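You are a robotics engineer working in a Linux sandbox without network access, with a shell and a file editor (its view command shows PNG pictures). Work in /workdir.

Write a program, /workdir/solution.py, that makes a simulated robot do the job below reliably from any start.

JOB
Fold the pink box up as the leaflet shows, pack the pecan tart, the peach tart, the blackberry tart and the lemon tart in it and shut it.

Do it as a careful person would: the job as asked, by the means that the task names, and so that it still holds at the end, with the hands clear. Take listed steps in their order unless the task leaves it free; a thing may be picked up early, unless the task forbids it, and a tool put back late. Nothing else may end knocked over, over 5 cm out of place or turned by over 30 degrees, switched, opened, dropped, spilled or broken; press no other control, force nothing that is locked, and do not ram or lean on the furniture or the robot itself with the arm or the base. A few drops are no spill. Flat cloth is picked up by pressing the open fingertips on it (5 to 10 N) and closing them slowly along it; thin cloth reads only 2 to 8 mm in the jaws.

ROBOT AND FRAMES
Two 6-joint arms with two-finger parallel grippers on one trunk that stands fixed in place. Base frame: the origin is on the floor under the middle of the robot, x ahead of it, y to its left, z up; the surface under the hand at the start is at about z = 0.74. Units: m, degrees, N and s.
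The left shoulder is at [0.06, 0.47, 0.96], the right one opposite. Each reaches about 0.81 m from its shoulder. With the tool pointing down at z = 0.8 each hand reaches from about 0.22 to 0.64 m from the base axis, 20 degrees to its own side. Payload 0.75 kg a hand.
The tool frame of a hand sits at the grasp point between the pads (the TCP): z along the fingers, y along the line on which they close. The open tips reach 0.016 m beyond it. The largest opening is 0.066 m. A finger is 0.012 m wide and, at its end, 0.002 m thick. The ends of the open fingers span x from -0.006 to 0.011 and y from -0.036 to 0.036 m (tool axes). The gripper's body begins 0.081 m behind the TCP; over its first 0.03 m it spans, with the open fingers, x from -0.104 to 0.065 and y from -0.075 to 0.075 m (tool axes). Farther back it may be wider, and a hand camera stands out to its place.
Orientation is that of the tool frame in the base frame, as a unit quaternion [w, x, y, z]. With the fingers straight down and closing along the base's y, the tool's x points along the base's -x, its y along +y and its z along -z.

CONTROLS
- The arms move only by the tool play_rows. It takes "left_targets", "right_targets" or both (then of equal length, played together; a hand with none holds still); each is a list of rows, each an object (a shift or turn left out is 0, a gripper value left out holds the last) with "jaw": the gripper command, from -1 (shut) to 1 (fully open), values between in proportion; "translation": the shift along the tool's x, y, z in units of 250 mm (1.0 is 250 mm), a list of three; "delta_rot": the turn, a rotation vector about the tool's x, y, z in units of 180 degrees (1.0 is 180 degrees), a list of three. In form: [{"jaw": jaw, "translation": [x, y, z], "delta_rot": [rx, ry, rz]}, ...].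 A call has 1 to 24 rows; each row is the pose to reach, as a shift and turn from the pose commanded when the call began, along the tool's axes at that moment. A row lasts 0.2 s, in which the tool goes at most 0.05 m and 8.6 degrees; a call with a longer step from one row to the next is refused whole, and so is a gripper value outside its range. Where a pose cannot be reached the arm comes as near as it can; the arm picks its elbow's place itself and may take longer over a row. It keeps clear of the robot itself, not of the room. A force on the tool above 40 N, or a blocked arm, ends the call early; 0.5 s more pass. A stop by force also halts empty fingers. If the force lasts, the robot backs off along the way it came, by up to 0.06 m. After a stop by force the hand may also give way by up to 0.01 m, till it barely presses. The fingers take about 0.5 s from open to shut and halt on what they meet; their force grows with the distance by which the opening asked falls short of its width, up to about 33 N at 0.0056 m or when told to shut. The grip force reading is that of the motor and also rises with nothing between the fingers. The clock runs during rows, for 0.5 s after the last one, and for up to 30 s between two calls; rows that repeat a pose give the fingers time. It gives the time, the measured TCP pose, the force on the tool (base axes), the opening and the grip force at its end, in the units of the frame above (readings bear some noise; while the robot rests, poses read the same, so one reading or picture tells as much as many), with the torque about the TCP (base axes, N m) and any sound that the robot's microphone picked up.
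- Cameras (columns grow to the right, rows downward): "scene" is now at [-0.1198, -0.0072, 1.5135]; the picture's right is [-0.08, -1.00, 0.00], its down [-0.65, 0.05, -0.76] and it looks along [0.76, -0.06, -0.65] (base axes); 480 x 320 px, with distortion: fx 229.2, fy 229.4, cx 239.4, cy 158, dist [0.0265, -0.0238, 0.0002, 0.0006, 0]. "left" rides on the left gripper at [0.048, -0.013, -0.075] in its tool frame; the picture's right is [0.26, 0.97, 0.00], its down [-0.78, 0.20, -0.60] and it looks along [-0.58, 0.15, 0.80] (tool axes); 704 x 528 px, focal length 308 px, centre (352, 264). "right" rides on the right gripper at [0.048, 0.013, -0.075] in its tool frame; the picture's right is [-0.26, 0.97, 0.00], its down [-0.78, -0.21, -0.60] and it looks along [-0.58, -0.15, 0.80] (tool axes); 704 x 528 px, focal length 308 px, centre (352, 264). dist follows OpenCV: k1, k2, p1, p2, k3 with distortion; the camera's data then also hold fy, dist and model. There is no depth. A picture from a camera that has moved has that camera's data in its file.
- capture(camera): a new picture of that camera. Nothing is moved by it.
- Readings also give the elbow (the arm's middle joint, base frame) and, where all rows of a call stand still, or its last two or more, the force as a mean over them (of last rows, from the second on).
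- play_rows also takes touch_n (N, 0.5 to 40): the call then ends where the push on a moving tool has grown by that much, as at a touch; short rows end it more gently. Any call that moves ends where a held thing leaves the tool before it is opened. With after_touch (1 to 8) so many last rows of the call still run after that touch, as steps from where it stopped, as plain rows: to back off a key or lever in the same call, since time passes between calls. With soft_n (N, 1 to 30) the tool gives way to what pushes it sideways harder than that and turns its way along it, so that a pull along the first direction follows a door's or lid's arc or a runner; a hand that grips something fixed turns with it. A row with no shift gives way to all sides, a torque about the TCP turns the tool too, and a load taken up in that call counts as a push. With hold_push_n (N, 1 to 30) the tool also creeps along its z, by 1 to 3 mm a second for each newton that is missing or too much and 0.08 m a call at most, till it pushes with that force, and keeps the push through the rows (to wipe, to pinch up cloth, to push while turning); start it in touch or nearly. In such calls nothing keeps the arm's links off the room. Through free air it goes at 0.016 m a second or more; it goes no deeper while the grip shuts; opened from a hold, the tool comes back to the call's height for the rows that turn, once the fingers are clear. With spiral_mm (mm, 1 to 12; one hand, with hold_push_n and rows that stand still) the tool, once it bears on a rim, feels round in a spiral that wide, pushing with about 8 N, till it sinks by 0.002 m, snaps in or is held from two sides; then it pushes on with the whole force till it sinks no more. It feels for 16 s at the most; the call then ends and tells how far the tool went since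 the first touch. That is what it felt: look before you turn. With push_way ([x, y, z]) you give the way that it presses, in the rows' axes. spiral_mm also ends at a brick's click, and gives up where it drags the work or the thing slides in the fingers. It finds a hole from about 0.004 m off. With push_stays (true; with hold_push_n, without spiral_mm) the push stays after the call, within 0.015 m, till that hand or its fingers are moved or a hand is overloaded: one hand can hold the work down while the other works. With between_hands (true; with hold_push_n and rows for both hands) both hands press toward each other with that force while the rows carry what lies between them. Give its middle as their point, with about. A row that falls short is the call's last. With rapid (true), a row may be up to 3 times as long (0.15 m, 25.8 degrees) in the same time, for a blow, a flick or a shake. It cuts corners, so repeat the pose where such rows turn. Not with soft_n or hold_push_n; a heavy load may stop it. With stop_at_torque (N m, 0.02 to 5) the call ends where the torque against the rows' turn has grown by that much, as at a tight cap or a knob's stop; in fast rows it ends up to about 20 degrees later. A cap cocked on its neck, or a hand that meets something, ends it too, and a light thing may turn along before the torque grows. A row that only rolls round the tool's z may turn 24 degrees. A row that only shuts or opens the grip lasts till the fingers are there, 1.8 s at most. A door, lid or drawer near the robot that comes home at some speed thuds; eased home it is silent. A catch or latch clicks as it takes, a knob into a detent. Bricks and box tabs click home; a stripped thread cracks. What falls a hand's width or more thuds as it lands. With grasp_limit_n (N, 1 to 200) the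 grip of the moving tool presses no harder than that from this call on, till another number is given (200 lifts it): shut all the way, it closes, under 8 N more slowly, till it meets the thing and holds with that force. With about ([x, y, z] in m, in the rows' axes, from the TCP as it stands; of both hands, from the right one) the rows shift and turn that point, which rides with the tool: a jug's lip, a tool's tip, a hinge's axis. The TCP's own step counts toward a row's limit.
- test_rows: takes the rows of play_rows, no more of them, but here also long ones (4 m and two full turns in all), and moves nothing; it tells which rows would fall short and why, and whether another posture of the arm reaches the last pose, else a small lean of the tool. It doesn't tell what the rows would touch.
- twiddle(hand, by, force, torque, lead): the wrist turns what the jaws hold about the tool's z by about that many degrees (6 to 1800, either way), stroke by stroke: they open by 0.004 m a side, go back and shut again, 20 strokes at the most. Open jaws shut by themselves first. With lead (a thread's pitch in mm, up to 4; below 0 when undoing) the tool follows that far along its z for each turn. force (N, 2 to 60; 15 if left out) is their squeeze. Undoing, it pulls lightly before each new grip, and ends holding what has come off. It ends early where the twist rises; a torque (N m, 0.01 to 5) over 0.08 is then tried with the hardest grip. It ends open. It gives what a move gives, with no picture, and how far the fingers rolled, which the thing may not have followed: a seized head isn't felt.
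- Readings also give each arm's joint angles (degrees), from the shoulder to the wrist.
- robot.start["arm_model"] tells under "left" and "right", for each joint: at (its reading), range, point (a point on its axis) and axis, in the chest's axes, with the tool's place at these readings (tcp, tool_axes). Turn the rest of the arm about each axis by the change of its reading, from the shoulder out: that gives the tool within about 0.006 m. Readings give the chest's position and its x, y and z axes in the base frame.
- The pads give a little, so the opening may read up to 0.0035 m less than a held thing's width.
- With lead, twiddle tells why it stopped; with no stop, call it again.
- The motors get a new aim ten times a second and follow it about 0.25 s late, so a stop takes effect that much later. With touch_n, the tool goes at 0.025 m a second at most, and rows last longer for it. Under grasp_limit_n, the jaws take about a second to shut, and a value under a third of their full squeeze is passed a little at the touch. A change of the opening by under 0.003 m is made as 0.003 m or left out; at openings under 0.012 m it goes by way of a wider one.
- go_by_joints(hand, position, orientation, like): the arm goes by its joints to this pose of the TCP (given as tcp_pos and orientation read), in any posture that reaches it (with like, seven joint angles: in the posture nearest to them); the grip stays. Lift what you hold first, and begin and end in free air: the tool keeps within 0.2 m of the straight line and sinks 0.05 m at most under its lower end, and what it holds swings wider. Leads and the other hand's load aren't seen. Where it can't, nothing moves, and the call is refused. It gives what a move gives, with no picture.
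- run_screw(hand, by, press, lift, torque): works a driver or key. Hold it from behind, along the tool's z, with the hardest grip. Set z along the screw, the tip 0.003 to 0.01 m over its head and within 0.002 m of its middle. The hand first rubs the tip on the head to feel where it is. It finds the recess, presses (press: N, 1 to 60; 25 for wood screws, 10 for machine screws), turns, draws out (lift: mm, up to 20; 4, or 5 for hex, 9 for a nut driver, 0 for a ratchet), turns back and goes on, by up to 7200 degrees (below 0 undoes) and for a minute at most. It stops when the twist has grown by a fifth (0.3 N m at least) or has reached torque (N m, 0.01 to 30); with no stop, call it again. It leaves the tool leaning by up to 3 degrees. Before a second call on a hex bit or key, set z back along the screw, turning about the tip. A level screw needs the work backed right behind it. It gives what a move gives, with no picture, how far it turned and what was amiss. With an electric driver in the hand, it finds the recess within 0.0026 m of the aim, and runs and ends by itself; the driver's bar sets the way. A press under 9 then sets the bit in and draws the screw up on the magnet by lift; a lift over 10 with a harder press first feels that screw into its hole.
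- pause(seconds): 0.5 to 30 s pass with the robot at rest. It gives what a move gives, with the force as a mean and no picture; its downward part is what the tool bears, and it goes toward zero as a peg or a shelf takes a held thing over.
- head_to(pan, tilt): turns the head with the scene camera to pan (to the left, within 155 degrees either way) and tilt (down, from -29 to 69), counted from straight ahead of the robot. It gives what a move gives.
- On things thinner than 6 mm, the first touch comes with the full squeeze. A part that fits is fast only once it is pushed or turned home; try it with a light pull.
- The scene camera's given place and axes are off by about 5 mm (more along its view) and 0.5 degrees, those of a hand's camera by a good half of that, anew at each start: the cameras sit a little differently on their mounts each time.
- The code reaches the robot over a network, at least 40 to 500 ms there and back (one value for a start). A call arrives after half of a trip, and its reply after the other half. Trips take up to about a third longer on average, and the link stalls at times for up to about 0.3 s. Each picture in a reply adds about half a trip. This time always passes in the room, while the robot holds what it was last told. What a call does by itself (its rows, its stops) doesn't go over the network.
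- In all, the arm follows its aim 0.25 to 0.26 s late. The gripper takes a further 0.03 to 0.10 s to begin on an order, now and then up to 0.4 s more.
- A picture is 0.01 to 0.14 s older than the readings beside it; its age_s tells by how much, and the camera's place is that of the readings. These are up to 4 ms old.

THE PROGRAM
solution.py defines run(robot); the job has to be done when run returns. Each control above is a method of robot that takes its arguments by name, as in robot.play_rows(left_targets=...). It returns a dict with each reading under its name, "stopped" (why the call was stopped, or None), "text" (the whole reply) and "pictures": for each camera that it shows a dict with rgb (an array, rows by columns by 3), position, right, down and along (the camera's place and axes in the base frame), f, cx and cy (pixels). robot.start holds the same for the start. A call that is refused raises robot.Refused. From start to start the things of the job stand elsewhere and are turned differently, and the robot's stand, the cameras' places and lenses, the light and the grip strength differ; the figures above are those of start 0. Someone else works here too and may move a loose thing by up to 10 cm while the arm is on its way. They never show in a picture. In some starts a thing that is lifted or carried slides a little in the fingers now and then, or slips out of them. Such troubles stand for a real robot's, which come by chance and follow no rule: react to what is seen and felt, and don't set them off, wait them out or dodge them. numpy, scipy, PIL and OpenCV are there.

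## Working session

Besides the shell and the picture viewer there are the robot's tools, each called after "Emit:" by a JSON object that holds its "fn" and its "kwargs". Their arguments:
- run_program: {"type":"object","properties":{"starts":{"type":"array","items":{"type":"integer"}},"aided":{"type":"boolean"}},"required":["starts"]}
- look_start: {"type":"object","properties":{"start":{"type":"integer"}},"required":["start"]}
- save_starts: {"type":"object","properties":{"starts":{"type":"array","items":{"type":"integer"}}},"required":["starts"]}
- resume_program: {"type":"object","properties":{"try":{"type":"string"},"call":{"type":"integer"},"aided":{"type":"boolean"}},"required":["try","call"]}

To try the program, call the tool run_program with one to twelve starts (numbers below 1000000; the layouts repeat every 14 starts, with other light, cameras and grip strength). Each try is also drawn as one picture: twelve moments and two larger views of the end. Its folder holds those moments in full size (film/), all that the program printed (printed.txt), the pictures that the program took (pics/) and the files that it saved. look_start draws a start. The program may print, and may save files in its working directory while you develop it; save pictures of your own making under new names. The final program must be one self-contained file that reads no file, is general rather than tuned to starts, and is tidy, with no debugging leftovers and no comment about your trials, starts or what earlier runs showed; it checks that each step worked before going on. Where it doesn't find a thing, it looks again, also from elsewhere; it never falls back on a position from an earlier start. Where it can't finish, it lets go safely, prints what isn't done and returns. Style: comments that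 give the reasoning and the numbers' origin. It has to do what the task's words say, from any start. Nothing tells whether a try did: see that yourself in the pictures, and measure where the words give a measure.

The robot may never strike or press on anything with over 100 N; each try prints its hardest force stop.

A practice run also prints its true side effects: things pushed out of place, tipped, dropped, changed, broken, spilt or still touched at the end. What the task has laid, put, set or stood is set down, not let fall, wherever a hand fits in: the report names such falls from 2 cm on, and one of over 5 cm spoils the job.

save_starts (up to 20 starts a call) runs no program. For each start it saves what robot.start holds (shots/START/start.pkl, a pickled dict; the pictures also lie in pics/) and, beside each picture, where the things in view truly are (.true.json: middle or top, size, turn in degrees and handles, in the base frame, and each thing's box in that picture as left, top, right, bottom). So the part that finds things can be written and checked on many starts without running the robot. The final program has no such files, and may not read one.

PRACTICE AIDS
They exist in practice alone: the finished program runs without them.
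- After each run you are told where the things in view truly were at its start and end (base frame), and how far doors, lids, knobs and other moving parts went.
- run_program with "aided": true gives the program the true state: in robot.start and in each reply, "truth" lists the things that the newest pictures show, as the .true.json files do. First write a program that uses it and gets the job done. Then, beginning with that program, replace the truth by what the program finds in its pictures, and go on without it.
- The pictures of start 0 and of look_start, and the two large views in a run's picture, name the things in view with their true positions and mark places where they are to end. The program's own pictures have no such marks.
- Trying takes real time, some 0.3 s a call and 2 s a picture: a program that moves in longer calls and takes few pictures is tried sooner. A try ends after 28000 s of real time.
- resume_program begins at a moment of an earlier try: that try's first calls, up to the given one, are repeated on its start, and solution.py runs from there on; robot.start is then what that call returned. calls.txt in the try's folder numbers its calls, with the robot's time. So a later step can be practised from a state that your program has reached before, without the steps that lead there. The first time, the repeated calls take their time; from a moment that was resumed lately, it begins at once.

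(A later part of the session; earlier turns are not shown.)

Emit:
{"fn": "run_program", "kwargs": {"starts": [100,101,102,103,104,105,106,107,108,109,110,111]}}

```text
start 100: the program ran to its end; ended at 1365 s after 566 calls; force stops 1, the hardest at 40 N; side effects: none; picture: runs/099_start100/film.png
truly, at the start (base frame, m): pink box middle [0.366, 0.053, 0.741], turned -15.0 degrees; pecan tart middle [0.363, -0.354, 0.755], turned -2.0 degrees; pink box inside top [0.366, 0.055, 0.743], turned -15.0 degrees; peach tart middle [0.445, -0.356, 0.755], turned 35.0 degrees; blackberry tart middle [0.365, -0.264, 0.755], turned 72.0 degrees; lemon tart middle [0.447, -0.266, 0.755], turned 109.0 degrees; pink box left front ear middle [0.239, -0.024, 0.741], turned to -0.0 degrees (shut 90.0, open 0.0); pink box front wall middle [0.338, -0.05, 0.741], turned to -0.0 degrees (shut 90.0, open 0.0); pink box wall top middle [0.33, -0.078, 0.741], turned to -0.0 degrees (shut 90.0, open 0.0); pink box inner wall middle [0.323, -0.106, 0.741], turned to 0.0 degrees (shut 90.0, open 0.0); pink box left side middle [0.267, 0.08, 0.741], turned to -0.0 degrees (shut 90.0, open 0.0); pink box right front ear middle [0.436, -0.077, 0.741], turned to -0.0 degrees (shut 90.0, open 0.0); pink box right side middle [0.464, 0.027, 0.741], turned to -0.0 degrees (shut 90.0, open 0.0); small baking sheet middle [0.405, -0.31, 0.744], turned -2.0 degrees; pink box left back ear middle [0.295, 0.183, 0.741], turned to 0.0 degrees (shut 90.0, open 0.0); pink box back wall middle [0.394, 0.157, 0.741], turned to -0.0 degrees (shut 90.0, open 0.0)
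truly, at the end (base frame, m): pink box middle [0.418, -0.044, 0.741], turned 0.0 degrees; pecan tart middle [0.39, -0.015, 0.754], turned 137.0 degrees; peach tart middle [0.449, -0.012, 0.754], turned -129.0 degrees; blackberry tart middle [0.448, -0.072, 0.754], turned 178.0 degrees; small baking sheet middle [0.405, -0.31, 0.744], turned -2.0 degrees; pink box wall top middle [0.418, -0.122, 0.793], turned to 80.4 degrees (shut 90.0, open 0.0); pink box front wall middle [0.418, -0.126, 0.767], turned to 89.5 degrees (shut 90.0, open 0.0); pink box inner wall middle [0.418, -0.118, 0.768], turned to 98.6 degrees (shut 90.0, open 0.0); pink box lid flap middle [0.418, -0.114, 0.77], turned to 86.7 degrees (shut 90.0, open 0.0)
truly, parts that move: pink box left front ear turns from 90 (shut) to 0 (open) degrees: -0 at the start, -13.6 to 148.4 on the way, 89.6 at the end; pink box front wall turns from 90 (shut) to 0 (open) degrees: -0 at the start, -0 to 90.7 on the way, 89.5 at the end; pink box wall top turns from 90 (shut) to 0 (open) degrees: -0 at the start, -0.1 to 98.7 on the way, 80.4 at the end; pink box inner wall turns from 90 (shut) to 0 (open) degrees: 0 at the start, -0.1 to 107.4 on the way, 98.6 at the end; pink box left side turns from 90 (shut) to 0 (open) degrees: -0 at the start, -0 to 141.1 on the way, 89.5 at the end; pink box right front ear turns from 90 (shut) to 0 (open) degrees: -0 at the start, -14.3 to 157.7 on the way, 89.6 at the end; pink box right side turns from 90 (shut) to 0 (open) degrees: -0 at the start, -0 to 143.5 on the way, 89.5 at the end; pink box left back ear turns from 90 (shut) to 0 (open) degrees: 0 at the start, -13.6 to 148.7 on the way, 82.5 at the end
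The box is folded, packed and shut.

start 101: the program ran to its end; ended at 1350 s after 565 calls; force stops 4, the hardest at 40 N; side effects: none; picture: runs/099_start101/film.png
truly, at the start (base frame, m): pink box middle [0.469, 0.258, 0.741], turned 24.0 degrees; pecan tart middle [0.511, -0.235, 0.755], turned -88.0 degrees; pink box inside top [0.468, 0.26, 0.743], turned 24.0 degrees; peach tart middle [0.514, -0.317, 0.755], turned -51.0 degrees; blackberry tart middle [0.601, -0.231, 0.755], turned -14.0 degrees; lemon tart middle [0.604, -0.313, 0.755], turned 23.0 degrees; pink box left front ear middle [0.419, 0.119, 0.741], turned to -0.0 degrees (shut 90.0, open 0.0); pink box left side middle [0.375, 0.217, 0.741], turned to -0.0 degrees (shut 90.0, open 0.0); pink box front wall middle [0.512, 0.16, 0.741], turned to -0.0 degrees (shut 90.0, open 0.0); pink box wall top middle [0.524, 0.134, 0.741], turned to -0.0 degrees (shut 90.0, open 0.0); pink box inner wall middle [0.535, 0.108, 0.741], turned to 0.0 degrees (shut 90.0, open 0.0); pink box left back ear middle [0.333, 0.315, 0.741], turned to 0.0 degrees (shut 90.0, open 0.0); small baking sheet middle [0.558, -0.274, 0.744], turned -88.0 degrees; pink box back wall middle [0.426, 0.356, 0.741], turned to -0.0 degrees (shut 90.0, open 0.0); pink box right front ear middle [0.606, 0.201, 0.741], turned to -0.0 degrees (shut 90.0, open 0.0); pink box right side middle [0.563, 0.299, 0.741], turned to -0.0 degrees (shut 90.0, open 0.0)
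truly, at the end (base frame, m): pink box middle [0.425, -0.04, 0.741], turned 1.0 degrees; pecan tart middle [0.395, -0.011, 0.754], turned 31.0 degrees; peach tart middle [0.457, -0.071, 0.754], turned 70.0 degrees; blackberry tart middle [0.454, -0.006, 0.754], turned 3.0 degrees; small baking sheet middle [0.558, -0.274, 0.744], turned -88.0 degrees; pink box wall top middle [0.426, -0.119, 0.793], turned to 81.3 degrees (shut 90.0, open 0.0); pink box front wall middle [0.426, -0.122, 0.767], turned to 89.5 degrees (shut 90.0, open 0.0); pink box inner wall middle [0.426, -0.115, 0.768], turned to 97.8 degrees (shut 90.0, open 0.0); pink box lid flap middle [0.426, -0.111, 0.765], turned to 87.3 degrees (shut 90.0, open 0.0)
truly, parts that move: pink box left front ear turns from 90 (shut) to 0 (open) degrees: -0 at the start, -8.2 to 150 on the way, 89.6 at the end; pink box left side turns from 90 (shut) to 0 (open) degrees: -0 at the start, -0 to 138.6 on the way, 89.5 at the end; pink box front wall turns from 90 (shut) to 0 (open) degrees: -0 at the start, -0 to 90.5 on the way, 89.5 at the end; pink box wall top turns from 90 (shut) to 0 (open) degrees: -0 at the start, -0.1 to 98.5 on the way, 81.3 at the end; pink box inner wall turns from 90 (shut) to 0 (open) degrees: 0 at the start, -0.1 to 108.3 on the way, 97.8 at the end; pink box left back ear turns from 90 (shut) to 0 (open) degrees: 0 at the start, -8.2 to 150.1 on the way, 89.6 at the end; pink box back wall turns from 90 (shut) to 0 (open) degrees: -0 at the start, -0.8 to 89.7 on the way, 89.7 at the end; pink box right front ear turns from 90 (shut) to 0 (open) degrees: -0 at the start, -28.6 to 151.1 on the way, 89.6 at the end
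The box is folded, packed and shut.

start 102: the program ran to its end; ended at 1279 s after 534 calls; force stops 0; side effects: none; picture: runs/099_start102/film.png
truly, at the start (base frame, m): pink box middle [0.392, 0.07, 0.741], turned -31.0 degrees; pecan tart middle [0.587, -0.27, 0.755], turned 166.0 degrees; pink box inside top [0.393, 0.072, 0.743], turned -31.0 degrees; peach tart middle [0.508, -0.251, 0.755], turned -157.0 degrees; blackberry tart middle [0.566, -0.358, 0.755], turned -120.0 degrees; lemon tart middle [0.486, -0.338, 0.755], turned -83.0 degrees; pink box front wall middle [0.337, -0.022, 0.741], turned to -0.0 degrees (shut 90.0, open 0.0); pink box wall top middle [0.322, -0.046, 0.741], turned to -0.0 degrees (shut 90.0, open 0.0); pink box left front ear middle [0.249, 0.031, 0.741], turned to -0.0 degrees (shut 90.0, open 0.0); pink box left side middle [0.305, 0.123, 0.741], turned to -0.0 degrees (shut 90.0, open 0.0); pink box inner wall middle [0.307, -0.071, 0.741], turned to 0.0 degrees (shut 90.0, open 0.0); pink box right front ear middle [0.424, -0.075, 0.741], turned to -0.0 degrees (shut 90.0, open 0.0); pink box right side middle [0.48, 0.017, 0.741], turned to -0.0 degrees (shut 90.0, open 0.0); pink box back wall middle [0.448, 0.162, 0.741], turned to -0.0 degrees (shut 90.0, open 0.0); pink box left back ear middle [0.36, 0.214, 0.741], turned to 0.0 degrees (shut 90.0, open 0.0); pink box right back ear middle [0.535, 0.109, 0.741], turned to 0.0 degrees (shut 90.0, open 0.0)
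truly, at the end (base frame, m): pink box middle [0.421, -0.041, 0.741], turned 1.0 degrees; pecan tart middle [0.39, -0.011, 0.754], turned 121.0 degrees; pink box inside top [0.421, -0.039, 0.743], turned 1.0 degrees; peach tart middle [0.45, -0.008, 0.754], turned 22.0 degrees; blackberry tart middle [0.45, -0.067, 0.754], turned 1.0 degrees; small baking sheet middle [0.537, -0.304, 0.744], turned 166.0 degrees; pink box wall top middle [0.422, -0.12, 0.793], turned to 81.1 degrees (shut 90.0, open 0.0); pink box front wall middle [0.423, -0.123, 0.767], turned to 89.5 degrees (shut 90.0, open 0.0); pink box inner wall middle [0.422, -0.116, 0.768], turned to 98.0 degrees (shut 90.0, open 0.0); pink box lid flap middle [0.422, -0.112, 0.765], turned to 86.7 degrees (shut 90.0, open 0.0)
truly, parts that move: pink box front wall turns from 90 (shut) to 0 (open) degrees: -0 at the start, -0 to 90.5 on the way, 89.5 at the end; pink box wall top turns from 90 (shut) to 0 (open) degrees: -0 at the start, -0.1 to 98.8 on the way, 81.1 at the end; pink box left front ear turns from 90 (shut) to 0 (open) degrees: -0 at the start, -29.8 to 149 on the way, 89.6 at the end; pink box left side turns from 90 (shut) to 0 (open) degrees: -0 at the start, -0 to 147.5 on the way, 89.6 at the end; pink box inner wall turns from 90 (shut) to 0 (open) degrees: 0 at the start, -0.1 to 110.3 on the way, 98 at the end; pink box right front ear turns from 90 (shut) to 0 (open) degrees: -0 at the start, -29 to 153.2 on the way, 89.6 at the end; pink box right side turns from 90 (shut) to 0 (open) degrees: -0 at the start, -0 to 149.1 on the way, 89.5 at the end; pink box back wall turns from 90 (shut) to 0 (open) degrees: -0 at the start, -0.7 to 89.1 on the way, 89.1 at the end
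The box is folded, packed and shut.

start 103: the program ran to its end; ended at 1130 s after 523 calls; force stops 0; side effects: none; picture: runs/099_start103/film.png
truly, at the start (base frame, m): pink box middle [0.477, 0.072, 0.741], turned -9.0 degrees; pecan tart middle [0.458, -0.382, 0.755], turned 41.0 degrees; pink box inside top [0.478, 0.074, 0.743], turned -9.0 degrees; peach tart middle [0.52, -0.328, 0.755], turned 78.0 degrees; blackberry tart middle [0.399, -0.313, 0.755], turned 115.0 degrees; lemon tart middle [0.461, -0.26, 0.755], turned 152.0 degrees; pink box left front ear middle [0.36, -0.018, 0.741], turned to -0.0 degrees (shut 90.0, open 0.0); pink box left side middle [0.376, 0.088, 0.741], turned to -0.0 degrees (shut 90.0, open 0.0); pink box front wall middle [0.461, -0.034, 0.741], turned to -0.0 degrees (shut 90.0, open 0.0); pink box wall top middle [0.456, -0.062, 0.741], turned to -0.0 degrees (shut 90.0, open 0.0); pink box inner wall middle [0.452, -0.091, 0.741], turned to 0.0 degrees (shut 90.0, open 0.0); pink box left back ear middle [0.393, 0.193, 0.741], turned to 0.0 degrees (shut 90.0, open 0.0); small baking sheet middle [0.459, -0.321, 0.744], turned 41.0 degrees; pink box back wall middle [0.494, 0.178, 0.741], turned to -0.0 degrees (shut 90.0, open 0.0); pink box right front ear middle [0.561, -0.05, 0.741], turned to -0.0 degrees (shut 90.0, open 0.0); pink box right side middle [0.578, 0.056, 0.741], turned to -0.0 degrees (shut 90.0, open 0.0)
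truly, at the end (base frame, m): pink box middle [0.422, -0.039, 0.741], turned 0.0 degrees; pecan tart middle [0.391, -0.007, 0.754], turned 175.0 degrees; peach tart middle [0.451, -0.068, 0.754], turned -162.0 degrees; blackberry tart middle [0.45, -0.006, 0.754], turned 128.0 degrees; small baking sheet middle [0.459, -0.321, 0.744], turned 41.0 degrees; pink box wall top middle [0.422, -0.118, 0.793], turned to 80.7 degrees (shut 90.0, open 0.0); pink box front wall middle [0.422, -0.121, 0.767], turned to 89.5 degrees (shut 90.0, open 0.0); pink box inner wall middle [0.422, -0.114, 0.768], turned to 98.4 degrees (shut 90.0, open 0.0); pink box lid flap middle [0.422, -0.11, 0.765], turned to 86.1 degrees (shut 90.0, open 0.0)
truly, parts that move: pink box left front ear turns from 90 (shut) to 0 (open) degrees: -0 at the start, -20.6 to 150.8 on the way, 89.6 at the end; pink box left side turns from 90 (shut) to 0 (open) degrees: -0 at the start, -0 to 146 on the way, 89.6 at the end; pink box front wall turns from 90 (shut) to 0 (open) degrees: -0 at the start, -0 to 90.7 on the way, 89.5 at the end; pink box wall top turns from 90 (shut) to 0 (open) degrees: -0 at the start, -0.1 to 98.6 on the way, 80.7 at the end; pink box inner wall turns from 90 (shut) to 0 (open) degrees: 0 at the start, -0.1 to 110.5 on the way, 98.4 at the end; pink box left back ear turns from 90 (shut) to 0 (open) degrees: 0 at the start, -20.9 to 148.4 on the way, 89.5 at the end; pink box back wall turns from 90 (shut) to 0 (open) degrees: -0 at the start, -0.3 to 88.6 on the way, 88.6 at the end; pink box right front ear turns from 90 (shut) to 0 (open) degrees: -0 at the start, -20.2 to 149.7 on the way, 89.6 at the end
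The box is folded, packed and shut.

start 104: the program ran to its end; ended at 1116 s after 526 calls; force stops 0; side effects: none; picture: runs/099_start104/film.png
truly, at the start (base frame, m): pink box middle [0.468, 0.009, 0.741], turned 6.0 degrees; pecan tart middle [0.444, -0.359, 0.755], turned 104.0 degrees; pink box inside top [0.467, 0.01, 0.743], turned 6.0 degrees; peach tart middle [0.425, -0.279, 0.755], turned 141.0 degrees; blackberry tart middle [0.357, -0.38, 0.755], turned 178.0 degrees; lemon tart middle [0.338, -0.3, 0.755], turned -145.0 degrees; pink box left side middle [0.366, -0.003, 0.741], turned to -0.0 degrees (shut 90.0, open 0.0); pink box left front ear middle [0.378, -0.109, 0.741], turned to -0.0 degrees (shut 90.0, open 0.0); pink box left back ear middle [0.355, 0.104, 0.741], turned to 0.0 degrees (shut 90.0, open 0.0); pink box front wall middle [0.479, -0.098, 0.741], turned to -0.0 degrees (shut 90.0, open 0.0); pink box wall top middle [0.482, -0.127, 0.741], turned to -0.0 degrees (shut 90.0, open 0.0); pink box back wall middle [0.456, 0.115, 0.741], turned to -0.0 degrees (shut 90.0, open 0.0); pink box inner wall middle [0.485, -0.155, 0.741], turned to 0.0 degrees (shut 90.0, open 0.0); pink box left lid wing middle [0.353, 0.21, 0.741], turned to 0.0 degrees (shut 90.0, open 0.0); small baking sheet middle [0.391, -0.33, 0.744], turned 104.0 degrees; pink box right side middle [0.569, 0.02, 0.741], turned to -0.0 degrees (shut 90.0, open 0.0)
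truly, at the end (base frame, m): pink box middle [0.428, -0.042, 0.741], turned 2.0 degrees; pecan tart middle [0.394, -0.011, 0.754], turned 53.0 degrees; peach tart middle [0.456, -0.008, 0.754], turned 141.0 degrees; blackberry tart middle [0.457, -0.068, 0.754], turned -60.0 degrees; small baking sheet middle [0.391, -0.33, 0.744], turned 104.0 degrees; pink box wall top middle [0.43, -0.12, 0.793], turned to 81.1 degrees (shut 90.0, open 0.0); pink box front wall middle [0.43, -0.124, 0.767], turned to 89.5 degrees (shut 90.0, open 0.0); pink box inner wall middle [0.43, -0.116, 0.768], turned to 98.0 degrees (shut 90.0, open 0.0); pink box lid flap middle [0.429, -0.113, 0.765], turned to 87.7 degrees (shut 90.0, open 0.0); spindle holder middle [0.45, 0.77, 0.769], turned -90.0 degrees
truly, parts that move: pink box left side turns from 90 (shut) to 0 (open) degrees: -0 at the start, -0 to 145.9 on the way, 89.5 at the end; pink box left front ear turns from 90 (shut) to 0 (open) degrees: -0 at the start, -25.4 to 147.7 on the way, 89.6 at the end; pink box left back ear turns from 90 (shut) to 0 (open) degrees: 0 at the start, -25.4 to 148.1 on the way, 89.6 at the end; pink box front wall turns from 90 (shut) to 0 (open) degrees: -0 at the start, -0 to 90.6 on the way, 89.5 at the end; pink box wall top turns from 90 (shut) to 0 (open) degrees: -0 at the start, -0.1 to 98.8 on the way, 81.1 at the end; pink box back wall turns from 90 (shut) to 0 (open) degrees: -0 at the start, -0.3 to 89.9 on the way, 89.9 at the end; pink box inner wall turns from 90 (shut) to 0 (open) degrees: 0 at the start, -0.1 to 109.9 on the way, 98 at the end; pink box left lid wing turns from 90 (shut) to 0 (open) degrees: 0 at the start, 0 to 158.6 on the way, 89.2 at the end
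The box is folded, packed and shut.

start 105: the program ran to its end; ended at 1239 s after 570 calls; force stops 1, the hardest at 40 N; side effects: none; picture: runs/099_start105/film.png
truly, at the start (base frame, m): pink box middle [0.421, 0.045, 0.741], turned 46.0 degrees; pecan tart middle [0.345, -0.341, 0.755], turned -8.0 degrees; pink box inside top [0.42, 0.046, 0.743], turned 46.0 degrees; peach tart middle [0.427, -0.352, 0.755], turned 29.0 degrees; blackberry tart middle [0.357, -0.252, 0.755], turned 66.0 degrees; lemon tart middle [0.439, -0.262, 0.755], turned 103.0 degrees; pink box left side middle [0.35, -0.029, 0.741], turned to 0.0 degrees (shut 90.0, open 0.0); pink box left back ear middle [0.273, 0.045, 0.741], turned to 0.0 degrees (shut 90.0, open 0.0); pink box back wall middle [0.344, 0.119, 0.741], turned to -0.0 degrees (shut 90.0, open 0.0); pink box left front ear middle [0.428, -0.103, 0.741], turned to -0.0 degrees (shut 90.0, open 0.0); pink box front wall middle [0.498, -0.03, 0.741], turned to -0.0 degrees (shut 90.0, open 0.0); pink box right side middle [0.492, 0.118, 0.741], turned to -0.0 degrees (shut 90.0, open 0.0); pink box left lid wing middle [0.204, 0.125, 0.741], turned to 0.0 degrees (shut 90.0, open 0.0); pink box right back ear middle [0.415, 0.192, 0.741], turned to 0.0 degrees (shut 90.0, open 0.0); pink box lid middle [0.27, 0.189, 0.741], turned to -0.0 degrees (shut 90.0, open 0.0); pink box wall top middle [0.519, -0.05, 0.741], turned to -0.0 degrees (shut 90.0, open 0.0)
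truly, at the end (base frame, m): pink box middle [0.418, -0.04, 0.741], turned 1.0 degrees; pecan tart middle [0.387, -0.005, 0.754], turned -21.0 degrees; peach tart middle [0.446, -0.01, 0.754], turned 43.0 degrees; lemon tart middle [0.452, -0.071, 0.754], turned -149.0 degrees; small baking sheet middle [0.392, -0.302, 0.744], turned -8.0 degrees; pink box wall top middle [0.42, -0.118, 0.793], turned to 81.3 degrees (shut 90.0, open 0.0); pink box front wall middle [0.42, -0.121, 0.767], turned to 89.5 degrees (shut 90.0, open 0.0); pink box inner wall middle [0.419, -0.114, 0.768], turned to 97.8 degrees (shut 90.0, open 0.0); pink box lid flap middle [0.419, -0.111, 0.765], turned to 87.6 degrees (shut 90.0, open 0.0)
truly, parts that move: pink box left side turns from 90 (shut) to 0 (open) degrees: 0 at the start, 0 to 141 on the way, 89.5 at the end; pink box left back ear turns from 90 (shut) to 0 (open) degrees: 0 at the start, -13.2 to 144.1 on the way, 80.9 at the end; pink box back wall turns from 90 (shut) to 0 (open) degrees: -0 at the start, -0.5 to 89.9 on the way, 89.9 at the end; pink box left front ear turns from 90 (shut) to 0 (open) degrees: -0 at the start, -13.2 to 150.7 on the way, 89.6 at the end; pink box front wall turns from 90 (shut) to 0 (open) degrees: -0 at the start, -0 to 90.5 on the way, 89.5 at the end; pink box right side turns from 90 (shut) to 0 (open) degrees: -0 at the start, -0 to 147.9 on the way, 90.5 at the end; pink box left lid wing turns from 90 (shut) to 0 (open) degrees: 0 at the start, 0 to 160 on the way, 90 at the end; pink box right back ear turns from 90 (shut) to 0 (open) degrees: 0 at the start, -30.4 to 153 on the way, 89.6 at the end
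The box is folded, packed and shut.

start 106: the program ran to its end; ended at 1209 s after 512 calls; force stops 0; side effects: none; picture: runs/099_start106/film.png
truly, at the start (base frame, m): pink box middle [0.445, 0.049, 0.741], turned 1.0 degrees; pecan tart middle [0.453, -0.267, 0.755], turned -179.0 degrees; pink box inside top [0.445, 0.051, 0.743], turned 1.0 degrees; peach tart middle [0.371, -0.269, 0.755], turned -142.0 degrees; blackberry tart middle [0.455, -0.357, 0.755], turned -105.0 degrees; lemon tart middle [0.373, -0.359, 0.755], turned -68.0 degrees; pink box left front ear middle [0.344, -0.059, 0.741], turned to -0.0 degrees (shut 90.0, open 0.0); pink box left side middle [0.343, 0.048, 0.741], turned to -0.0 degrees (shut 90.0, open 0.0); pink box front wall middle [0.446, -0.058, 0.741], turned to -0.0 degrees (shut 90.0, open 0.0); pink box left back ear middle [0.342, 0.155, 0.741], turned to 0.0 degrees (shut 90.0, open 0.0); pink box wall top middle [0.446, -0.087, 0.741], turned to -0.0 degrees (shut 90.0, open 0.0); pink box inner wall middle [0.446, -0.115, 0.741], turned to 0.0 degrees (shut 90.0, open 0.0); pink box back wall middle [0.444, 0.157, 0.741], turned to -0.0 degrees (shut 90.0, open 0.0); small baking sheet middle [0.413, -0.313, 0.744], turned -179.0 degrees; pink box right front ear middle [0.548, -0.057, 0.741], turned to -0.0 degrees (shut 90.0, open 0.0); pink box right side middle [0.547, 0.05, 0.741], turned to -0.0 degrees (shut 90.0, open 0.0)
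truly, at the end (base frame, m): pink box middle [0.421, -0.045, 0.741], turned 1.0 degrees; pecan tart middle [0.389, -0.015, 0.754], turned 122.0 degrees; peach tart middle [0.449, -0.017, 0.754], turned -140.0 degrees; blackberry tart middle [0.454, -0.074, 0.754], turned 15.0 degrees; small baking sheet middle [0.413, -0.313, 0.744], turned -179.0 degrees; pink box wall top middle [0.423, -0.124, 0.793], turned to 81.0 degrees (shut 90.0, open 0.0); pink box front wall middle [0.423, -0.127, 0.767], turned to 89.5 degrees (shut 90.0, open 0.0); pink box inner wall middle [0.423, -0.12, 0.768], turned to 98.1 degrees (shut 90.0, open 0.0); pink box lid flap middle [0.423, -0.116, 0.765], turned to 86.8 degrees (shut 90.0, open 0.0)
truly, parts that move: pink box left front ear turns from 90 (shut) to 0 (open) degrees: -0 at the start, -22.8 to 148.1 on the way, 89.6 at the end; pink box left side turns from 90 (shut) to 0 (open) degrees: -0 at the start, -0 to 146.7 on the way, 89.5 at the end; pink box front wall turns from 90 (shut) to 0 (open) degrees: -0 at the start, -0 to 90.5 on the way, 89.5 at the end; pink box left back ear turns from 90 (shut) to 0 (open) degrees: 0 at the start, -23 to 143.5 on the way, 89.5 at the end; pink box wall top turns from 90 (shut) to 0 (open) degrees: -0 at the start, -0 to 98.7 on the way, 81 at the end; pink box inner wall turns from 90 (shut) to 0 (open) degrees: 0 at the start, 0 to 108.7 on the way, 98.1 at the end; pink box back wall turns from 90 (shut) to 0 (open) degrees: -0 at the start, -0.4 to 89.9 on the way, 89.2 at the end; pink box right front ear turns from 90 (shut) to 0 (open) degrees: -0 at the start, -24.2 to 150.7 on the way, 89.6 at the end
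The box is folded, packed and shut.

start 107: the program ran to its end; ended at 1350 s after 574 calls; force stops 2, the hardest at 40 N; side effects: none; picture: runs/099_start107/film.png
truly, at the start (base frame, m): pink box middle [0.473, 0.034, 0.741], turned 7.0 degrees; pecan tart middle [0.4, -0.243, 0.755], turned -99.0 degrees; pink box inside top [0.473, 0.036, 0.743], turned 7.0 degrees; peach tart middle [0.388, -0.324, 0.755], turned -62.0 degrees; blackberry tart middle [0.489, -0.257, 0.755], turned -25.0 degrees; lemon tart middle [0.477, -0.338, 0.755], turned 12.0 degrees; small baking sheet middle [0.438, -0.29, 0.744], turned -99.0 degrees; pink box left side middle [0.372, 0.022, 0.741], turned to -0.0 degrees (shut 90.0, open 0.0); pink box left back ear middle [0.359, 0.128, 0.741], turned to 0.0 degrees (shut 90.0, open 0.0); pink box left front ear middle [0.385, -0.085, 0.741], turned to -0.0 degrees (shut 90.0, open 0.0); pink box inner wall middle [0.493, -0.129, 0.741], turned to 0.0 degrees (shut 90.0, open 0.0); pink box back wall middle [0.46, 0.141, 0.741], turned to -0.0 degrees (shut 90.0, open 0.0); pink box left lid wing middle [0.356, 0.234, 0.741], turned to 0.0 degrees (shut 90.0, open 0.0); pink box wall top middle [0.49, -0.101, 0.741], turned to -0.0 degrees (shut 90.0, open 0.0); pink box front wall middle [0.486, -0.072, 0.741], turned to -0.0 degrees (shut 90.0, open 0.0); pink box lid middle [0.447, 0.242, 0.741], turned to 0.0 degrees (shut 90.0, open 0.0)
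truly, at the end (base frame, m): pink box middle [0.428, -0.04, 0.741], turned 1.0 degrees; pecan tart middle [0.399, -0.012, 0.754], turned 25.0 degrees; peach tart middle [0.458, -0.009, 0.754], turned 118.0 degrees; blackberry tart middle [0.459, -0.071, 0.754], turned 79.0 degrees; lemon tart middle [0.398, -0.072, 0.754], turned 40.0 degrees; small baking sheet middle [0.438, -0.29, 0.744], turned -99.0 degrees; pink box wall top middle [0.429, -0.119, 0.793], turned to 81.8 degrees (shut 90.0, open 0.0); pink box front wall middle [0.429, -0.122, 0.767], turned to 89.5 degrees (shut 90.0, open 0.0); pink box inner wall middle [0.429, -0.115, 0.768], turned to 97.3 degrees (shut 90.0, open 0.0); pink box lid flap middle [0.429, -0.111, 0.765], turned to 87.2 degrees (shut 90.0, open 0.0)
truly, parts that move: pink box left side turns from 90 (shut) to 0 (open) degrees: -0 at the start, -0 to 138.6 on the way, 89.5 at the end; pink box left back ear turns from 90 (shut) to 0 (open) degrees: 0 at the start, -8.1 to 150.9 on the way, 90.1 at the end; pink box left front ear turns from 90 (shut) to 0 (open) degrees: -0 at the start, -8.2 to 153.8 on the way, 89.6 at the end; pink box inner wall turns from 90 (shut) to 0 (open) degrees: 0 at the start, -0.1 to 109.8 on the way, 97.3 at the end; pink box back wall turns from 90 (shut) to 0 (open) degrees: -0 at the start, -0.8 to 89.6 on the way, 89.5 at the end; pink box left lid wing turns from 90 (shut) to 0 (open) degrees: 0 at the start, 0 to 160.6 on the way, 90.5 at the end; pink box wall top turns from 90 (shut) to 0 (open) degrees: -0 at the start, -0.1 to 98.8 on the way, 81.8 at the end; pink box front wall turns from 90 (shut) to 0 (open) degrees: -0 at the start, -0 to 90.5 on the way, 89.5 at the end
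The box is folded, packed and shut.

start 108: the program ran to its end; ended at 1291 s after 555 calls; force stops 3, the hardest at 40 N; side effects: none; picture: runs/099_start108/film.png
truly, at the start (base frame, m): pink box middle [0.419, 0.103, 0.741], turned 18.0 degrees; pecan tart middle [0.498, -0.234, 0.755], turned -151.0 degrees; pink box inside top [0.418, 0.104, 0.743], turned 18.0 degrees; peach tart middle [0.427, -0.274, 0.755], turned -114.0 degrees; blackberry tart middle [0.542, -0.313, 0.755], turned -77.0 degrees; lemon tart middle [0.471, -0.353, 0.755], turned -40.0 degrees; pink box left front ear middle [0.356, -0.032, 0.741], turned to -0.0 degrees (shut 90.0, open 0.0); pink box left side middle [0.322, 0.07, 0.741], turned to -0.0 degrees (shut 90.0, open 0.0); pink box front wall middle [0.452, 0.001, 0.741], turned to -0.0 degrees (shut 90.0, open 0.0); small baking sheet middle [0.484, -0.293, 0.744], turned -151.0 degrees; pink box wall top middle [0.461, -0.027, 0.741], turned to -0.0 degrees (shut 90.0, open 0.0); pink box inner wall middle [0.47, -0.054, 0.741], turned to -0.0 degrees (shut 90.0, open 0.0); pink box left back ear middle [0.288, 0.172, 0.741], turned to 0.0 degrees (shut 90.0, open 0.0); pink box right front ear middle [0.549, 0.033, 0.741], turned to -0.0 degrees (shut 90.0, open 0.0); pink box back wall middle [0.385, 0.204, 0.741], turned to -0.0 degrees (shut 90.0, open 0.0); pink box right side middle [0.516, 0.135, 0.741], turned to -0.0 degrees (shut 90.0, open 0.0)
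truly, at the end (base frame, m): pink box middle [0.419, -0.039, 0.741], turned 1.0 degrees; pecan tart middle [0.386, -0.009, 0.754], turned 149.0 degrees; peach tart middle [0.449, -0.007, 0.754], turned -115.0 degrees; blackberry tart middle [0.452, -0.067, 0.754], turned 38.0 degrees; small baking sheet middle [0.484, -0.293, 0.744], turned -151.0 degrees; pink box wall top middle [0.42, -0.117, 0.793], turned to 81.8 degrees (shut 90.0, open 0.0); pink box front wall middle [0.42, -0.121, 0.767], turned to 89.5 degrees (shut 90.0, open 0.0); pink box inner wall middle [0.42, -0.113, 0.768], turned to 97.3 degrees (shut 90.0, open 0.0); pink box lid flap middle [0.42, -0.109, 0.772], turned to 87.3 degrees (shut 90.0, open 0.0)
truly, parts that move: pink box left front ear turns from 90 (shut) to 0 (open) degrees: -0 at the start, -11.3 to 147.7 on the way, 89.6 at the end; pink box left side turns from 90 (shut) to 0 (open) degrees: -0 at the start, -0 to 141.9 on the way, 89.5 at the end; pink box front wall turns from 90 (shut) to 0 (open) degrees: -0 at the start, -0 to 90.6 on the way, 89.5 at the end; pink box wall top turns from 90 (shut) to 0 (open) degrees: -0 at the start, -0.1 to 98.9 on the way, 81.8 at the end; pink box inner wall turns from 90 (shut) to 0 (open) degrees: -0 at the start, -0.1 to 112.3 on the way, 97.3 at the end; pink box left back ear turns from 90 (shut) to 0 (open) degrees: 0 at the start, -11.6 to 147.9 on the way, 89.4 at the end; pink box right front ear turns from 90 (shut) to 0 (open) degrees: -0 at the start, -19 to 160.6 on the way, 89.6 at the end; pink box back wall turns from 90 (shut) to 0 (open) degrees: -0 at the start, -0.6 to 89.7 on the way, 87.5 at the end
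The box is folded, packed and shut.

start 109: the program ran to its end; ended at 1197 s after 542 calls; force stops 2, the hardest at 40 N; side effects: none; picture: runs/099_start109/film.png
truly, at the start (base frame, m): pink box middle [0.437, 0.082, 0.741], turned -7.0 degrees; pecan tart middle [0.542, -0.351, 0.755], turned 49.0 degrees; pink box inside top [0.437, 0.083, 0.743], turned -7.0 degrees; peach tart middle [0.597, -0.289, 0.755], turned 86.0 degrees; blackberry tart middle [0.475, -0.292, 0.755], turned 123.0 degrees; lemon tart middle [0.529, -0.23, 0.755], turned 160.0 degrees; pink box left side middle [0.335, 0.094, 0.741], turned to -0.0 degrees (shut 90.0, open 0.0); pink box left front ear middle [0.323, -0.013, 0.741], turned to -0.0 degrees (shut 90.0, open 0.0); pink box front wall middle [0.424, -0.025, 0.741], turned to -0.0 degrees (shut 90.0, open 0.0); pink box left back ear middle [0.348, 0.2, 0.741], turned to 0.0 degrees (shut 90.0, open 0.0); pink box wall top middle [0.421, -0.054, 0.741], turned to -0.0 degrees (shut 90.0, open 0.0); pink box inner wall middle [0.417, -0.082, 0.741], turned to 0.0 degrees (shut 90.0, open 0.0); small baking sheet middle [0.536, -0.291, 0.744], turned 49.0 degrees; pink box back wall middle [0.449, 0.188, 0.741], turned to -0.0 degrees (shut 90.0, open 0.0); pink box right side middle [0.538, 0.07, 0.741], turned to -0.0 degrees (shut 90.0, open 0.0); pink box right front ear middle [0.525, -0.037, 0.741], turned to -0.0 degrees (shut 90.0, open 0.0)
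truly, at the end (base frame, m): pink box middle [0.418, -0.037, 0.741], turned 1.0 degrees; pecan tart middle [0.386, -0.009, 0.754], turned -175.0 degrees; peach tart middle [0.449, -0.067, 0.754], turned -154.0 degrees; blackberry tart middle [0.445, -0.007, 0.754], turned 139.0 degrees; lemon tart middle [0.385, -0.068, 0.754], turned 174.0 degrees; small baking sheet middle [0.536, -0.291, 0.744], turned 49.0 degrees; pink box wall top middle [0.42, -0.115, 0.793], turned to 81.4 degrees (shut 90.0, open 0.0); pink box front wall middle [0.42, -0.119, 0.767], turned to 89.5 degrees (shut 90.0, open 0.0); pink box inner wall middle [0.42, -0.112, 0.768], turned to 97.7 degrees (shut 90.0, open 0.0); pink box lid flap middle [0.42, -0.108, 0.765], turned to 86.8 degrees (shut 90.0, open 0.0)
truly, parts that move: pink box left side turns from 90 (shut) to 0 (open) degrees: -0 at the start, -0 to 145.2 on the way, 89.5 at the end; pink box left front ear turns from 90 (shut) to 0 (open) degrees: -0 at the start, -23.4 to 147.5 on the way, 89.6 at the end; pink box front wall turns from 90 (shut) to 0 (open) degrees: -0 at the start, -0 to 90.7 on the way, 89.5 at the end; pink box left back ear turns from 90 (shut) to 0 (open) degrees: 0 at the start, -23.4 to 149.6 on the way, 89.5 at the end; pink box wall top turns from 90 (shut) to 0 (open) degrees: -0 at the start, -0.1 to 99 on the way, 81.4 at the end; pink box inner wall turns from 90 (shut) to 0 (open) degrees: 0 at the start, 0 to 106.9 on the way, 97.7 at the end; pink box back wall turns from 90 (shut) to 0 (open) degrees: -0 at the start, -0.5 to 89.8 on the way, 89.1 at the end; pink box right side turns from 90 (shut) to 0 (open) degrees: -0 at the start, -0 to 145 on the way, 90.6 at the end
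The box is folded, packed and shut.

start 110: the program ran to its end; ended at 966 s after 442 calls; force stops 1, the hardest at 40 N; side effects: tart box on the floor; picture: runs/099_start110/film.png
truly, at the start (base frame, m): pink box middle [0.474, 0.147, 0.741], turned 179.0 degrees; pecan tart middle [0.546, -0.257, 0.755], turned -116.0 degrees; pink box inside top [0.474, 0.146, 0.743], turned 179.0 degrees; peach tart middle [0.511, -0.331, 0.755], turned -79.0 degrees; blackberry tart middle [0.627, -0.295, 0.755], turned -42.0 degrees; lemon tart middle [0.592, -0.369, 0.755], turned -5.0 degrees; pink box lid flap middle [0.468, -0.159, 0.741], turned to 0.0 degrees (shut 90.0, open 0.0); small baking sheet middle [0.569, -0.313, 0.744], turned -116.0 degrees; pink box right back ear middle [0.37, 0.042, 0.741], turned to 0.0 degrees (shut 90.0, open 0.0); pink box right lid wing middle [0.378, -0.064, 0.741], turned to 0.0 degrees (shut 90.0, open 0.0); pink box right side middle [0.372, 0.149, 0.741], turned to -0.0 degrees (shut 90.0, open 0.0); pink box back wall middle [0.472, 0.04, 0.741], turned to -0.0 degrees (shut 90.0, open 0.0); pink box lid middle [0.47, -0.062, 0.741], turned to 0.0 degrees (shut 90.0, open 0.0); pink box right front ear middle [0.374, 0.257, 0.741], turned to -0.0 degrees (shut 90.0, open 0.0); pink box left lid wing middle [0.562, -0.067, 0.741], turned to 0.0 degrees (shut 90.0, open 0.0); pink box left back ear middle [0.574, 0.039, 0.741], turned to 0.0 degrees (shut 90.0, open 0.0)
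truly, at the end (base frame, m): pink box middle [0.344, 0.242, 0.001], turned -101.0 degrees; pecan tart middle [0.546, -0.257, 0.755], turned -116.0 degrees; peach tart middle [0.511, -0.331, 0.755], turned -79.0 degrees; blackberry tart middle [0.627, -0.295, 0.755], turned -42.0 degrees; lemon tart middle [0.592, -0.369, 0.755], turned -5.0 degrees; small baking sheet middle [0.569, -0.313, 0.744], turned -116.0 degrees
truly, parts that move: pink box lid flap turns from 90 (shut) to 0 (open) degrees: 0 at the start, 0 to 0.8 on the way, 0.8 at the end; pink box right back ear turns from 90 (shut) to 0 (open) degrees: 0 at the start, -32.5 to 144.6 on the way, 81.3 at the end; pink box right lid wing turns from 90 (shut) to 0 (open) degrees: 0 at the start, 0 to 142.3 on the way, 74.1 at the end; pink box right side turns from 90 (shut) to 0 (open) degrees: -0 at the start, -0 to 150.1 on the way, 88.8 at the end; pink box back wall turns from 90 (shut) to 0 (open) degrees: -0 at the start, -1.8 to 83.2 on the way, 24.5 at the end; pink box lid turns from 90 (shut) to 0 (open) degrees: 0 at the start, -1.6 to 0.1 on the way, -1.3 at the end; pink box right front ear turns from 90 (shut) to 0 (open) degrees: -0 at the start, -32.2 to 159 on the way, 89.6 at the end; pink box left lid wing turns from 90 (shut) to 0 (open) degrees: 0 at the start, 0 to 0.3 on the way, 0.2 at the end
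Not done: fold the lid's wings and flap; set the box ready for packing; pack the tarts; shut the lid. Reason: the box is not as it should be.

start 111: the program ran to its end; ended at 1140 s after 529 calls; force stops 1, the hardest at 40 N; side effects: none; picture: runs/099_start111/film.png
truly, at the start (base frame, m): pink box middle [0.35, 0.053, 0.741], turned 4.0 degrees; pecan tart middle [0.443, -0.221, 0.755], turned -139.0 degrees; pink box inside top [0.35, 0.055, 0.743], turned 4.0 degrees; peach tart middle [0.381, -0.275, 0.755], turned -102.0 degrees; blackberry tart middle [0.501, -0.29, 0.755], turned -65.0 degrees; lemon tart middle [0.439, -0.343, 0.755], turned -28.0 degrees; small baking sheet middle [0.441, -0.282, 0.744], turned -139.0 degrees; pink box left side middle [0.248, 0.046, 0.741], turned to -0.0 degrees (shut 90.0, open 0.0); pink box left front ear middle [0.255, -0.061, 0.741], turned to -0.0 degrees (shut 90.0, open 0.0); pink box front wall middle [0.357, -0.054, 0.741], turned to -0.0 degrees (shut 90.0, open 0.0); pink box wall top middle [0.359, -0.083, 0.741], turned to -0.0 degrees (shut 90.0, open 0.0); pink box left back ear middle [0.24, 0.152, 0.741], turned to 0.0 degrees (shut 90.0, open 0.0); pink box inner wall middle [0.361, -0.111, 0.741], turned to 0.0 degrees (shut 90.0, open 0.0); pink box back wall middle [0.342, 0.16, 0.741], turned to -0.0 degrees (shut 90.0, open 0.0); pink box right side middle [0.452, 0.06, 0.741], turned to -0.0 degrees (shut 90.0, open 0.0); pink box right front ear middle [0.459, -0.047, 0.741], turned to -0.0 degrees (shut 90.0, open 0.0)
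truly, at the end (base frame, m): pink box middle [0.414, -0.034, 0.741], turned 1.0 degrees; pecan tart middle [0.442, -0.003, 0.754], turned -49.0 degrees; peach tart middle [0.387, -0.001, 0.754], turned 18.0 degrees; lemon tart middle [0.445, -0.061, 0.754], turned 92.0 degrees; small baking sheet middle [0.441, -0.282, 0.744], turned -139.0 degrees; pink box wall top middle [0.416, -0.112, 0.793], turned to 81.5 degrees (shut 90.0, open 0.0); pink box front wall middle [0.416, -0.116, 0.767], turned to 89.5 degrees (shut 90.0, open 0.0); pink box inner wall middle [0.416, -0.108, 0.768], turned to 97.7 degrees (shut 90.0, open 0.0); pink box lid flap middle [0.416, -0.104, 0.772], turned to 87.3 degrees (shut 90.0, open 0.0)
truly, parts that move: pink box left side turns from 90 (shut) to 0 (open) degrees: -0 at the start, -0 to 145.1 on the way, 89.5 at the end; pink box left front ear turns from 90 (shut) to 0 (open) degrees: -0 at the start, -18.7 to 148.3 on the way, 89.6 at the end; pink box front wall turns from 90 (shut) to 0 (open) degrees: -0 at the start, -0 to 90.6 on the way, 89.5 at the end; pink box wall top turns from 90 (shut) to 0 (open) degrees: -0 at the start, -0.1 to 99 on the way, 81.5 at the end; pink box left back ear turns from 90 (shut) to 0 (open) degrees: 0 at the start, -18.9 to 147.7 on the way, 89.4 at the end; pink box inner wall turns from 90 (shut) to 0 (open) degrees: 0 at the start, -0.1 to 108 on the way, 97.7 at the end; pink box back wall turns from 90 (shut) to 0 (open) degrees: -0 at the start, -0.4 to 89.8 on the way, 87.5 at the end; pink box right side turns from 90 (shut) to 0 (open) degrees: -0 at the start, -0 to 148.3 on the way, 91 at the end
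The box is folded, packed and shut.
```

```bash
cd /workdir; ls runs/099_start110 runs/099_start110/film; ls runs/099_start110/pics | tail -40; tail -130 runs/099_start110/calls.txt | cut -c1-220
```

```text
runs/099_start110:
calls.txt
film
film.png
pics
printed.txt
solution.py

runs/099_start110/film:
00_0s.png
01_35s.png
02_73s.png
03_125s.png
04_176s.png
05_244s.png
06_344s.png
07_483s.png
08_636s.png
09_792s.png
10_894s.png
11_966s.png
449_left.json
449_left.png
451_scene.json
451_scene.png
453_left.json
453_left.png
457_left.json
457_left.png
459_left.json
459_left.png
462_left.json
462_left.png
464_left.json
464_left.png
466_left.json
466_left.png
469_scene.json
469_scene.png
471_left.json
471_left.png
474_left.json
474_left.png
476_left.json
476_left.png
479_left.json
479_left.png
482_left.json
482_left.png
484_left.json
484_left.png
486_scene.json
486_scene.png
488_left.json
488_left.png
490_left.json
490_left.png
492_left.json
492_left.png
494_left.json
494_left.png
313 654.2 s capture
314 658.5 s play_rows
315 658.5 s capture
316 660.1 s play_rows
317 662.4 s play_rows
318 667.8 s play_rows
319 671.9 s play_rows
320 677.3 s play_rows
321 679.7 s play_rows
322 682.3 s play_rows
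323 682.3 s capture
324 687.6 s play_rows
325 687.7 s capture
326 692.6 s play_rows
327 692.7 s capture
328 695.2 s play_rows
329 697.2 s play_rows
330 701.2 s play_rows
331 702.5 s play_rows
332 704.6 s play_rows
333 706.6 s play_rows
334 710.8 s play_rows
335 711.7 s play_rows
336 711.7 s capture
337 714.2 s play_rows
338 716.2 s play_rows
339 720.2 s play_rows
340 721.5 s play_rows
341 722.9 s play_rows
342 724.2 s play_rows
343 726.6 s play_rows
344 727.4 s go_by_joints
345 729.9 s play_rows
346 729.9 s capture
347 732.6 s play_rows
348 734.6 s play_rows
349 738.6 s play_rows
350 740.4 s play_rows
351 742.3 s play_rows
352 744.1 s play_rows
353 746.3 s play_rows
354 748.6 s play_rows
355 754.0 s play_rows
356 754.9 s play_rows
357 754.9 s capture
358 757.4 s play_rows
359 759.3 s play_rows
360 763.3 s play_rows
361 765.7 s play_rows
362 767.0 s play_rows
363 769.0 s play_rows
364 770.1 s play_rows
365 774.1 s play_rows
366 775.1 s play_rows
367 775.2 s capture
368 777.4 s play_rows
369 777.4 s capture
370 780.0 s play_rows
371 780.9 s play_rows
372 782.9 s play_rows
373 786.8 s play_rows
374 788.0 s play_rows
375 792.1 s play_rows
376 793.0 s play_rows
377 793.0 s capture
378 796.6 s play_rows
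379 797.5 s play_rows
380 799.5 s play_rows
381 803.5 s play_rows
382 804.7 s play_rows
383 808.9 s play_rows
384 811.4 s play_rows
385 811.4 s capture
386 814.6 s play_rows
387 814.6 s capture
388 820.0 s play_rows
389 820.0 s capture
390 825.9 s play_rows
391 826.0 s capture
392 832.6 s play_rows
393 832.6 s capture
394 836.2 s play_rows
395 836.3 s capture
396 840.5 s play_rows
397 840.6 s capture
398 844.9 s play_rows
399 845.0 s capture
400 851.7 s play_rows
401 851.7 s capture
402 858.0 s play_rows
403 863.4 s play_rows
404 866.3 s play_rows
405 866.4 s capture
406 871.3 s play_rows
407 871.3 s capture
408 877.9 s play_rows
409 878.7 s play_rows
410 878.7 s capture
411 883.9 s play_rows
412 884.0 s capture
413 889.0 s play_rows
414 889.0 s capture
415 894.5 s play_rows
416 894.5 s capture
417 900.9 s play_rows
418 901.0 s capture
419 907.3 s play_rows
420 908.9 s play_rows
421 908.9 s capture
422 911.4 s play_rows
423 911.4 s capture
424 918.0 s play_rows
425 922.2 s play_rows
426 922.2 s capture
427 928.8 s play_rows
428 929.8 s play_rows
429 929.8 s capture
430 935.1 s play_rows
431 935.1 s capture
432 940.8 s play_rows
433 940.8 s capture
434 947.3 s play_rows
435 947.4 s capture
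436 950.2 s play_rows
437 950.2 s capture
438 955.6 s play_rows
439 955.6 s capture
440 960.5 s play_rows
441 960.5 s capture
442 966.2 s play_rows
```

View /workdir/runs/099_start110/film.png

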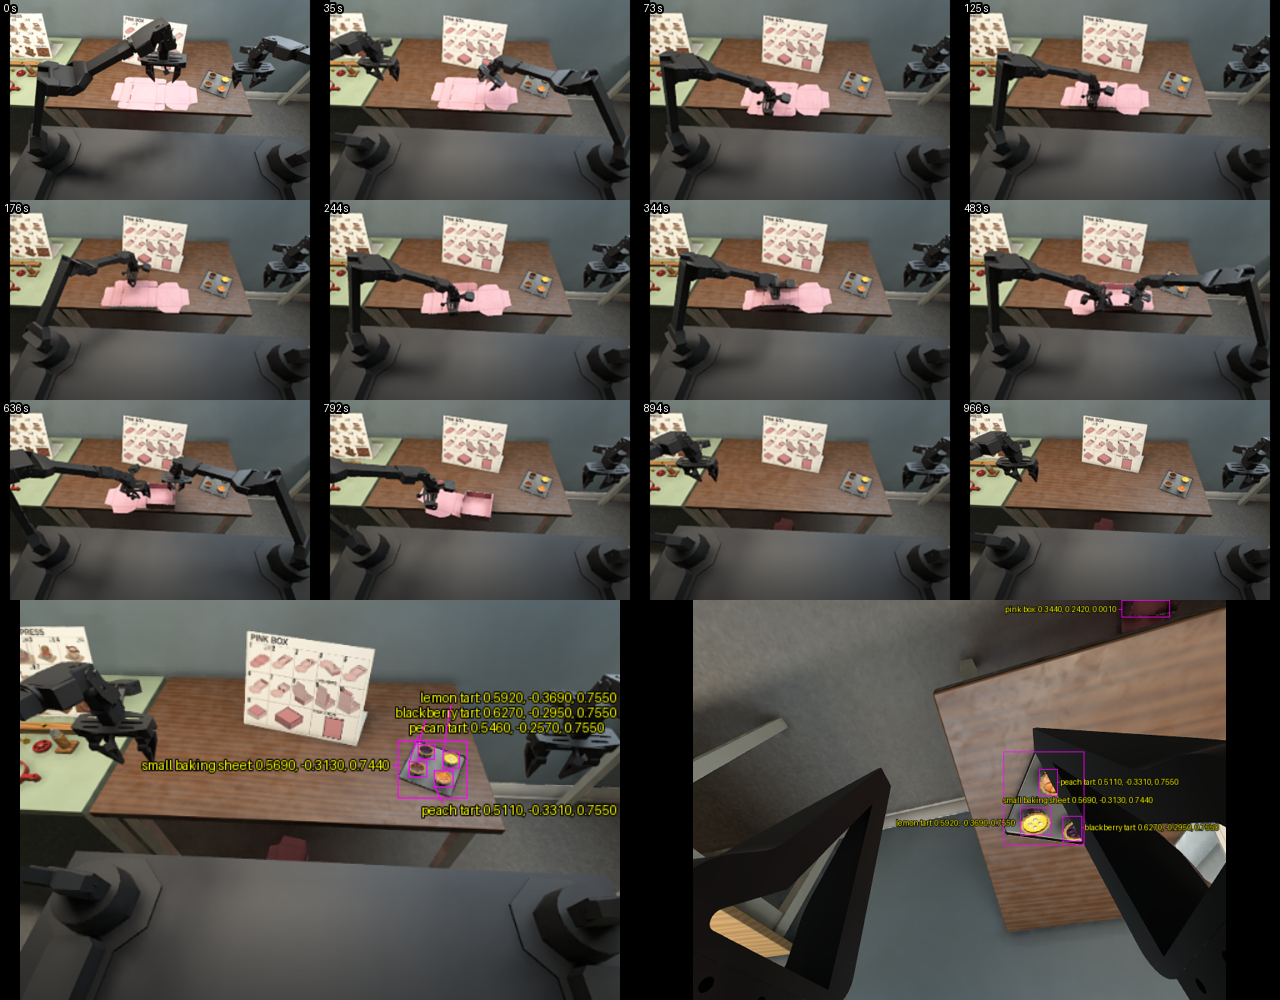

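```bash
cd /workdir && ls runs/099_start110/pics | grep png | tail -42 | tr '\n' ' '; grep -c capture runs/099_start110/calls.txt; head -5 runs/099_start110/calls.txt; cat runs/099_start110/pics/449_left.json | head -40
```

```text
296_left.png 298_left.png 342_left.png 348_left.png 354_left.png 360_left.png 362_left.png 371_left.png 373_left.png 375_left.png 385_left.png 395_left.png 407_left.png 417_left.png 419_left.png 428_left.png 436_left.png 438_left.png 440_left.png 442_left.png 444_left.png 447_left.png 449_left.png 451_scene.png 453_left.png 457_left.png 459_left.png 462_left.png 464_left.png 466_left.png 469_scene.png 471_left.png 474_left.png 476_left.png 479_left.png 482_left.png 484_left.png 486_scene.png 488_left.png 490_left.png 492_left.png 494_left.png 86
1 0.8 s go_by_joints
2 1.5 s go_by_joints
3 5.1 s play_rows
4 6.5 s play_rows
5 6.6 s capture
{"position": [0.3624, 0.1907, 0.9223], "right": [0.4688, 0.7006, -0.5378], "down": [0.8435, -0.1745, 0.5079], "along": [0.262, -0.6918, -0.6729], "f": 308.3, "cx": 352.0, "cy": 264.0, "age_s": 0.026}
```

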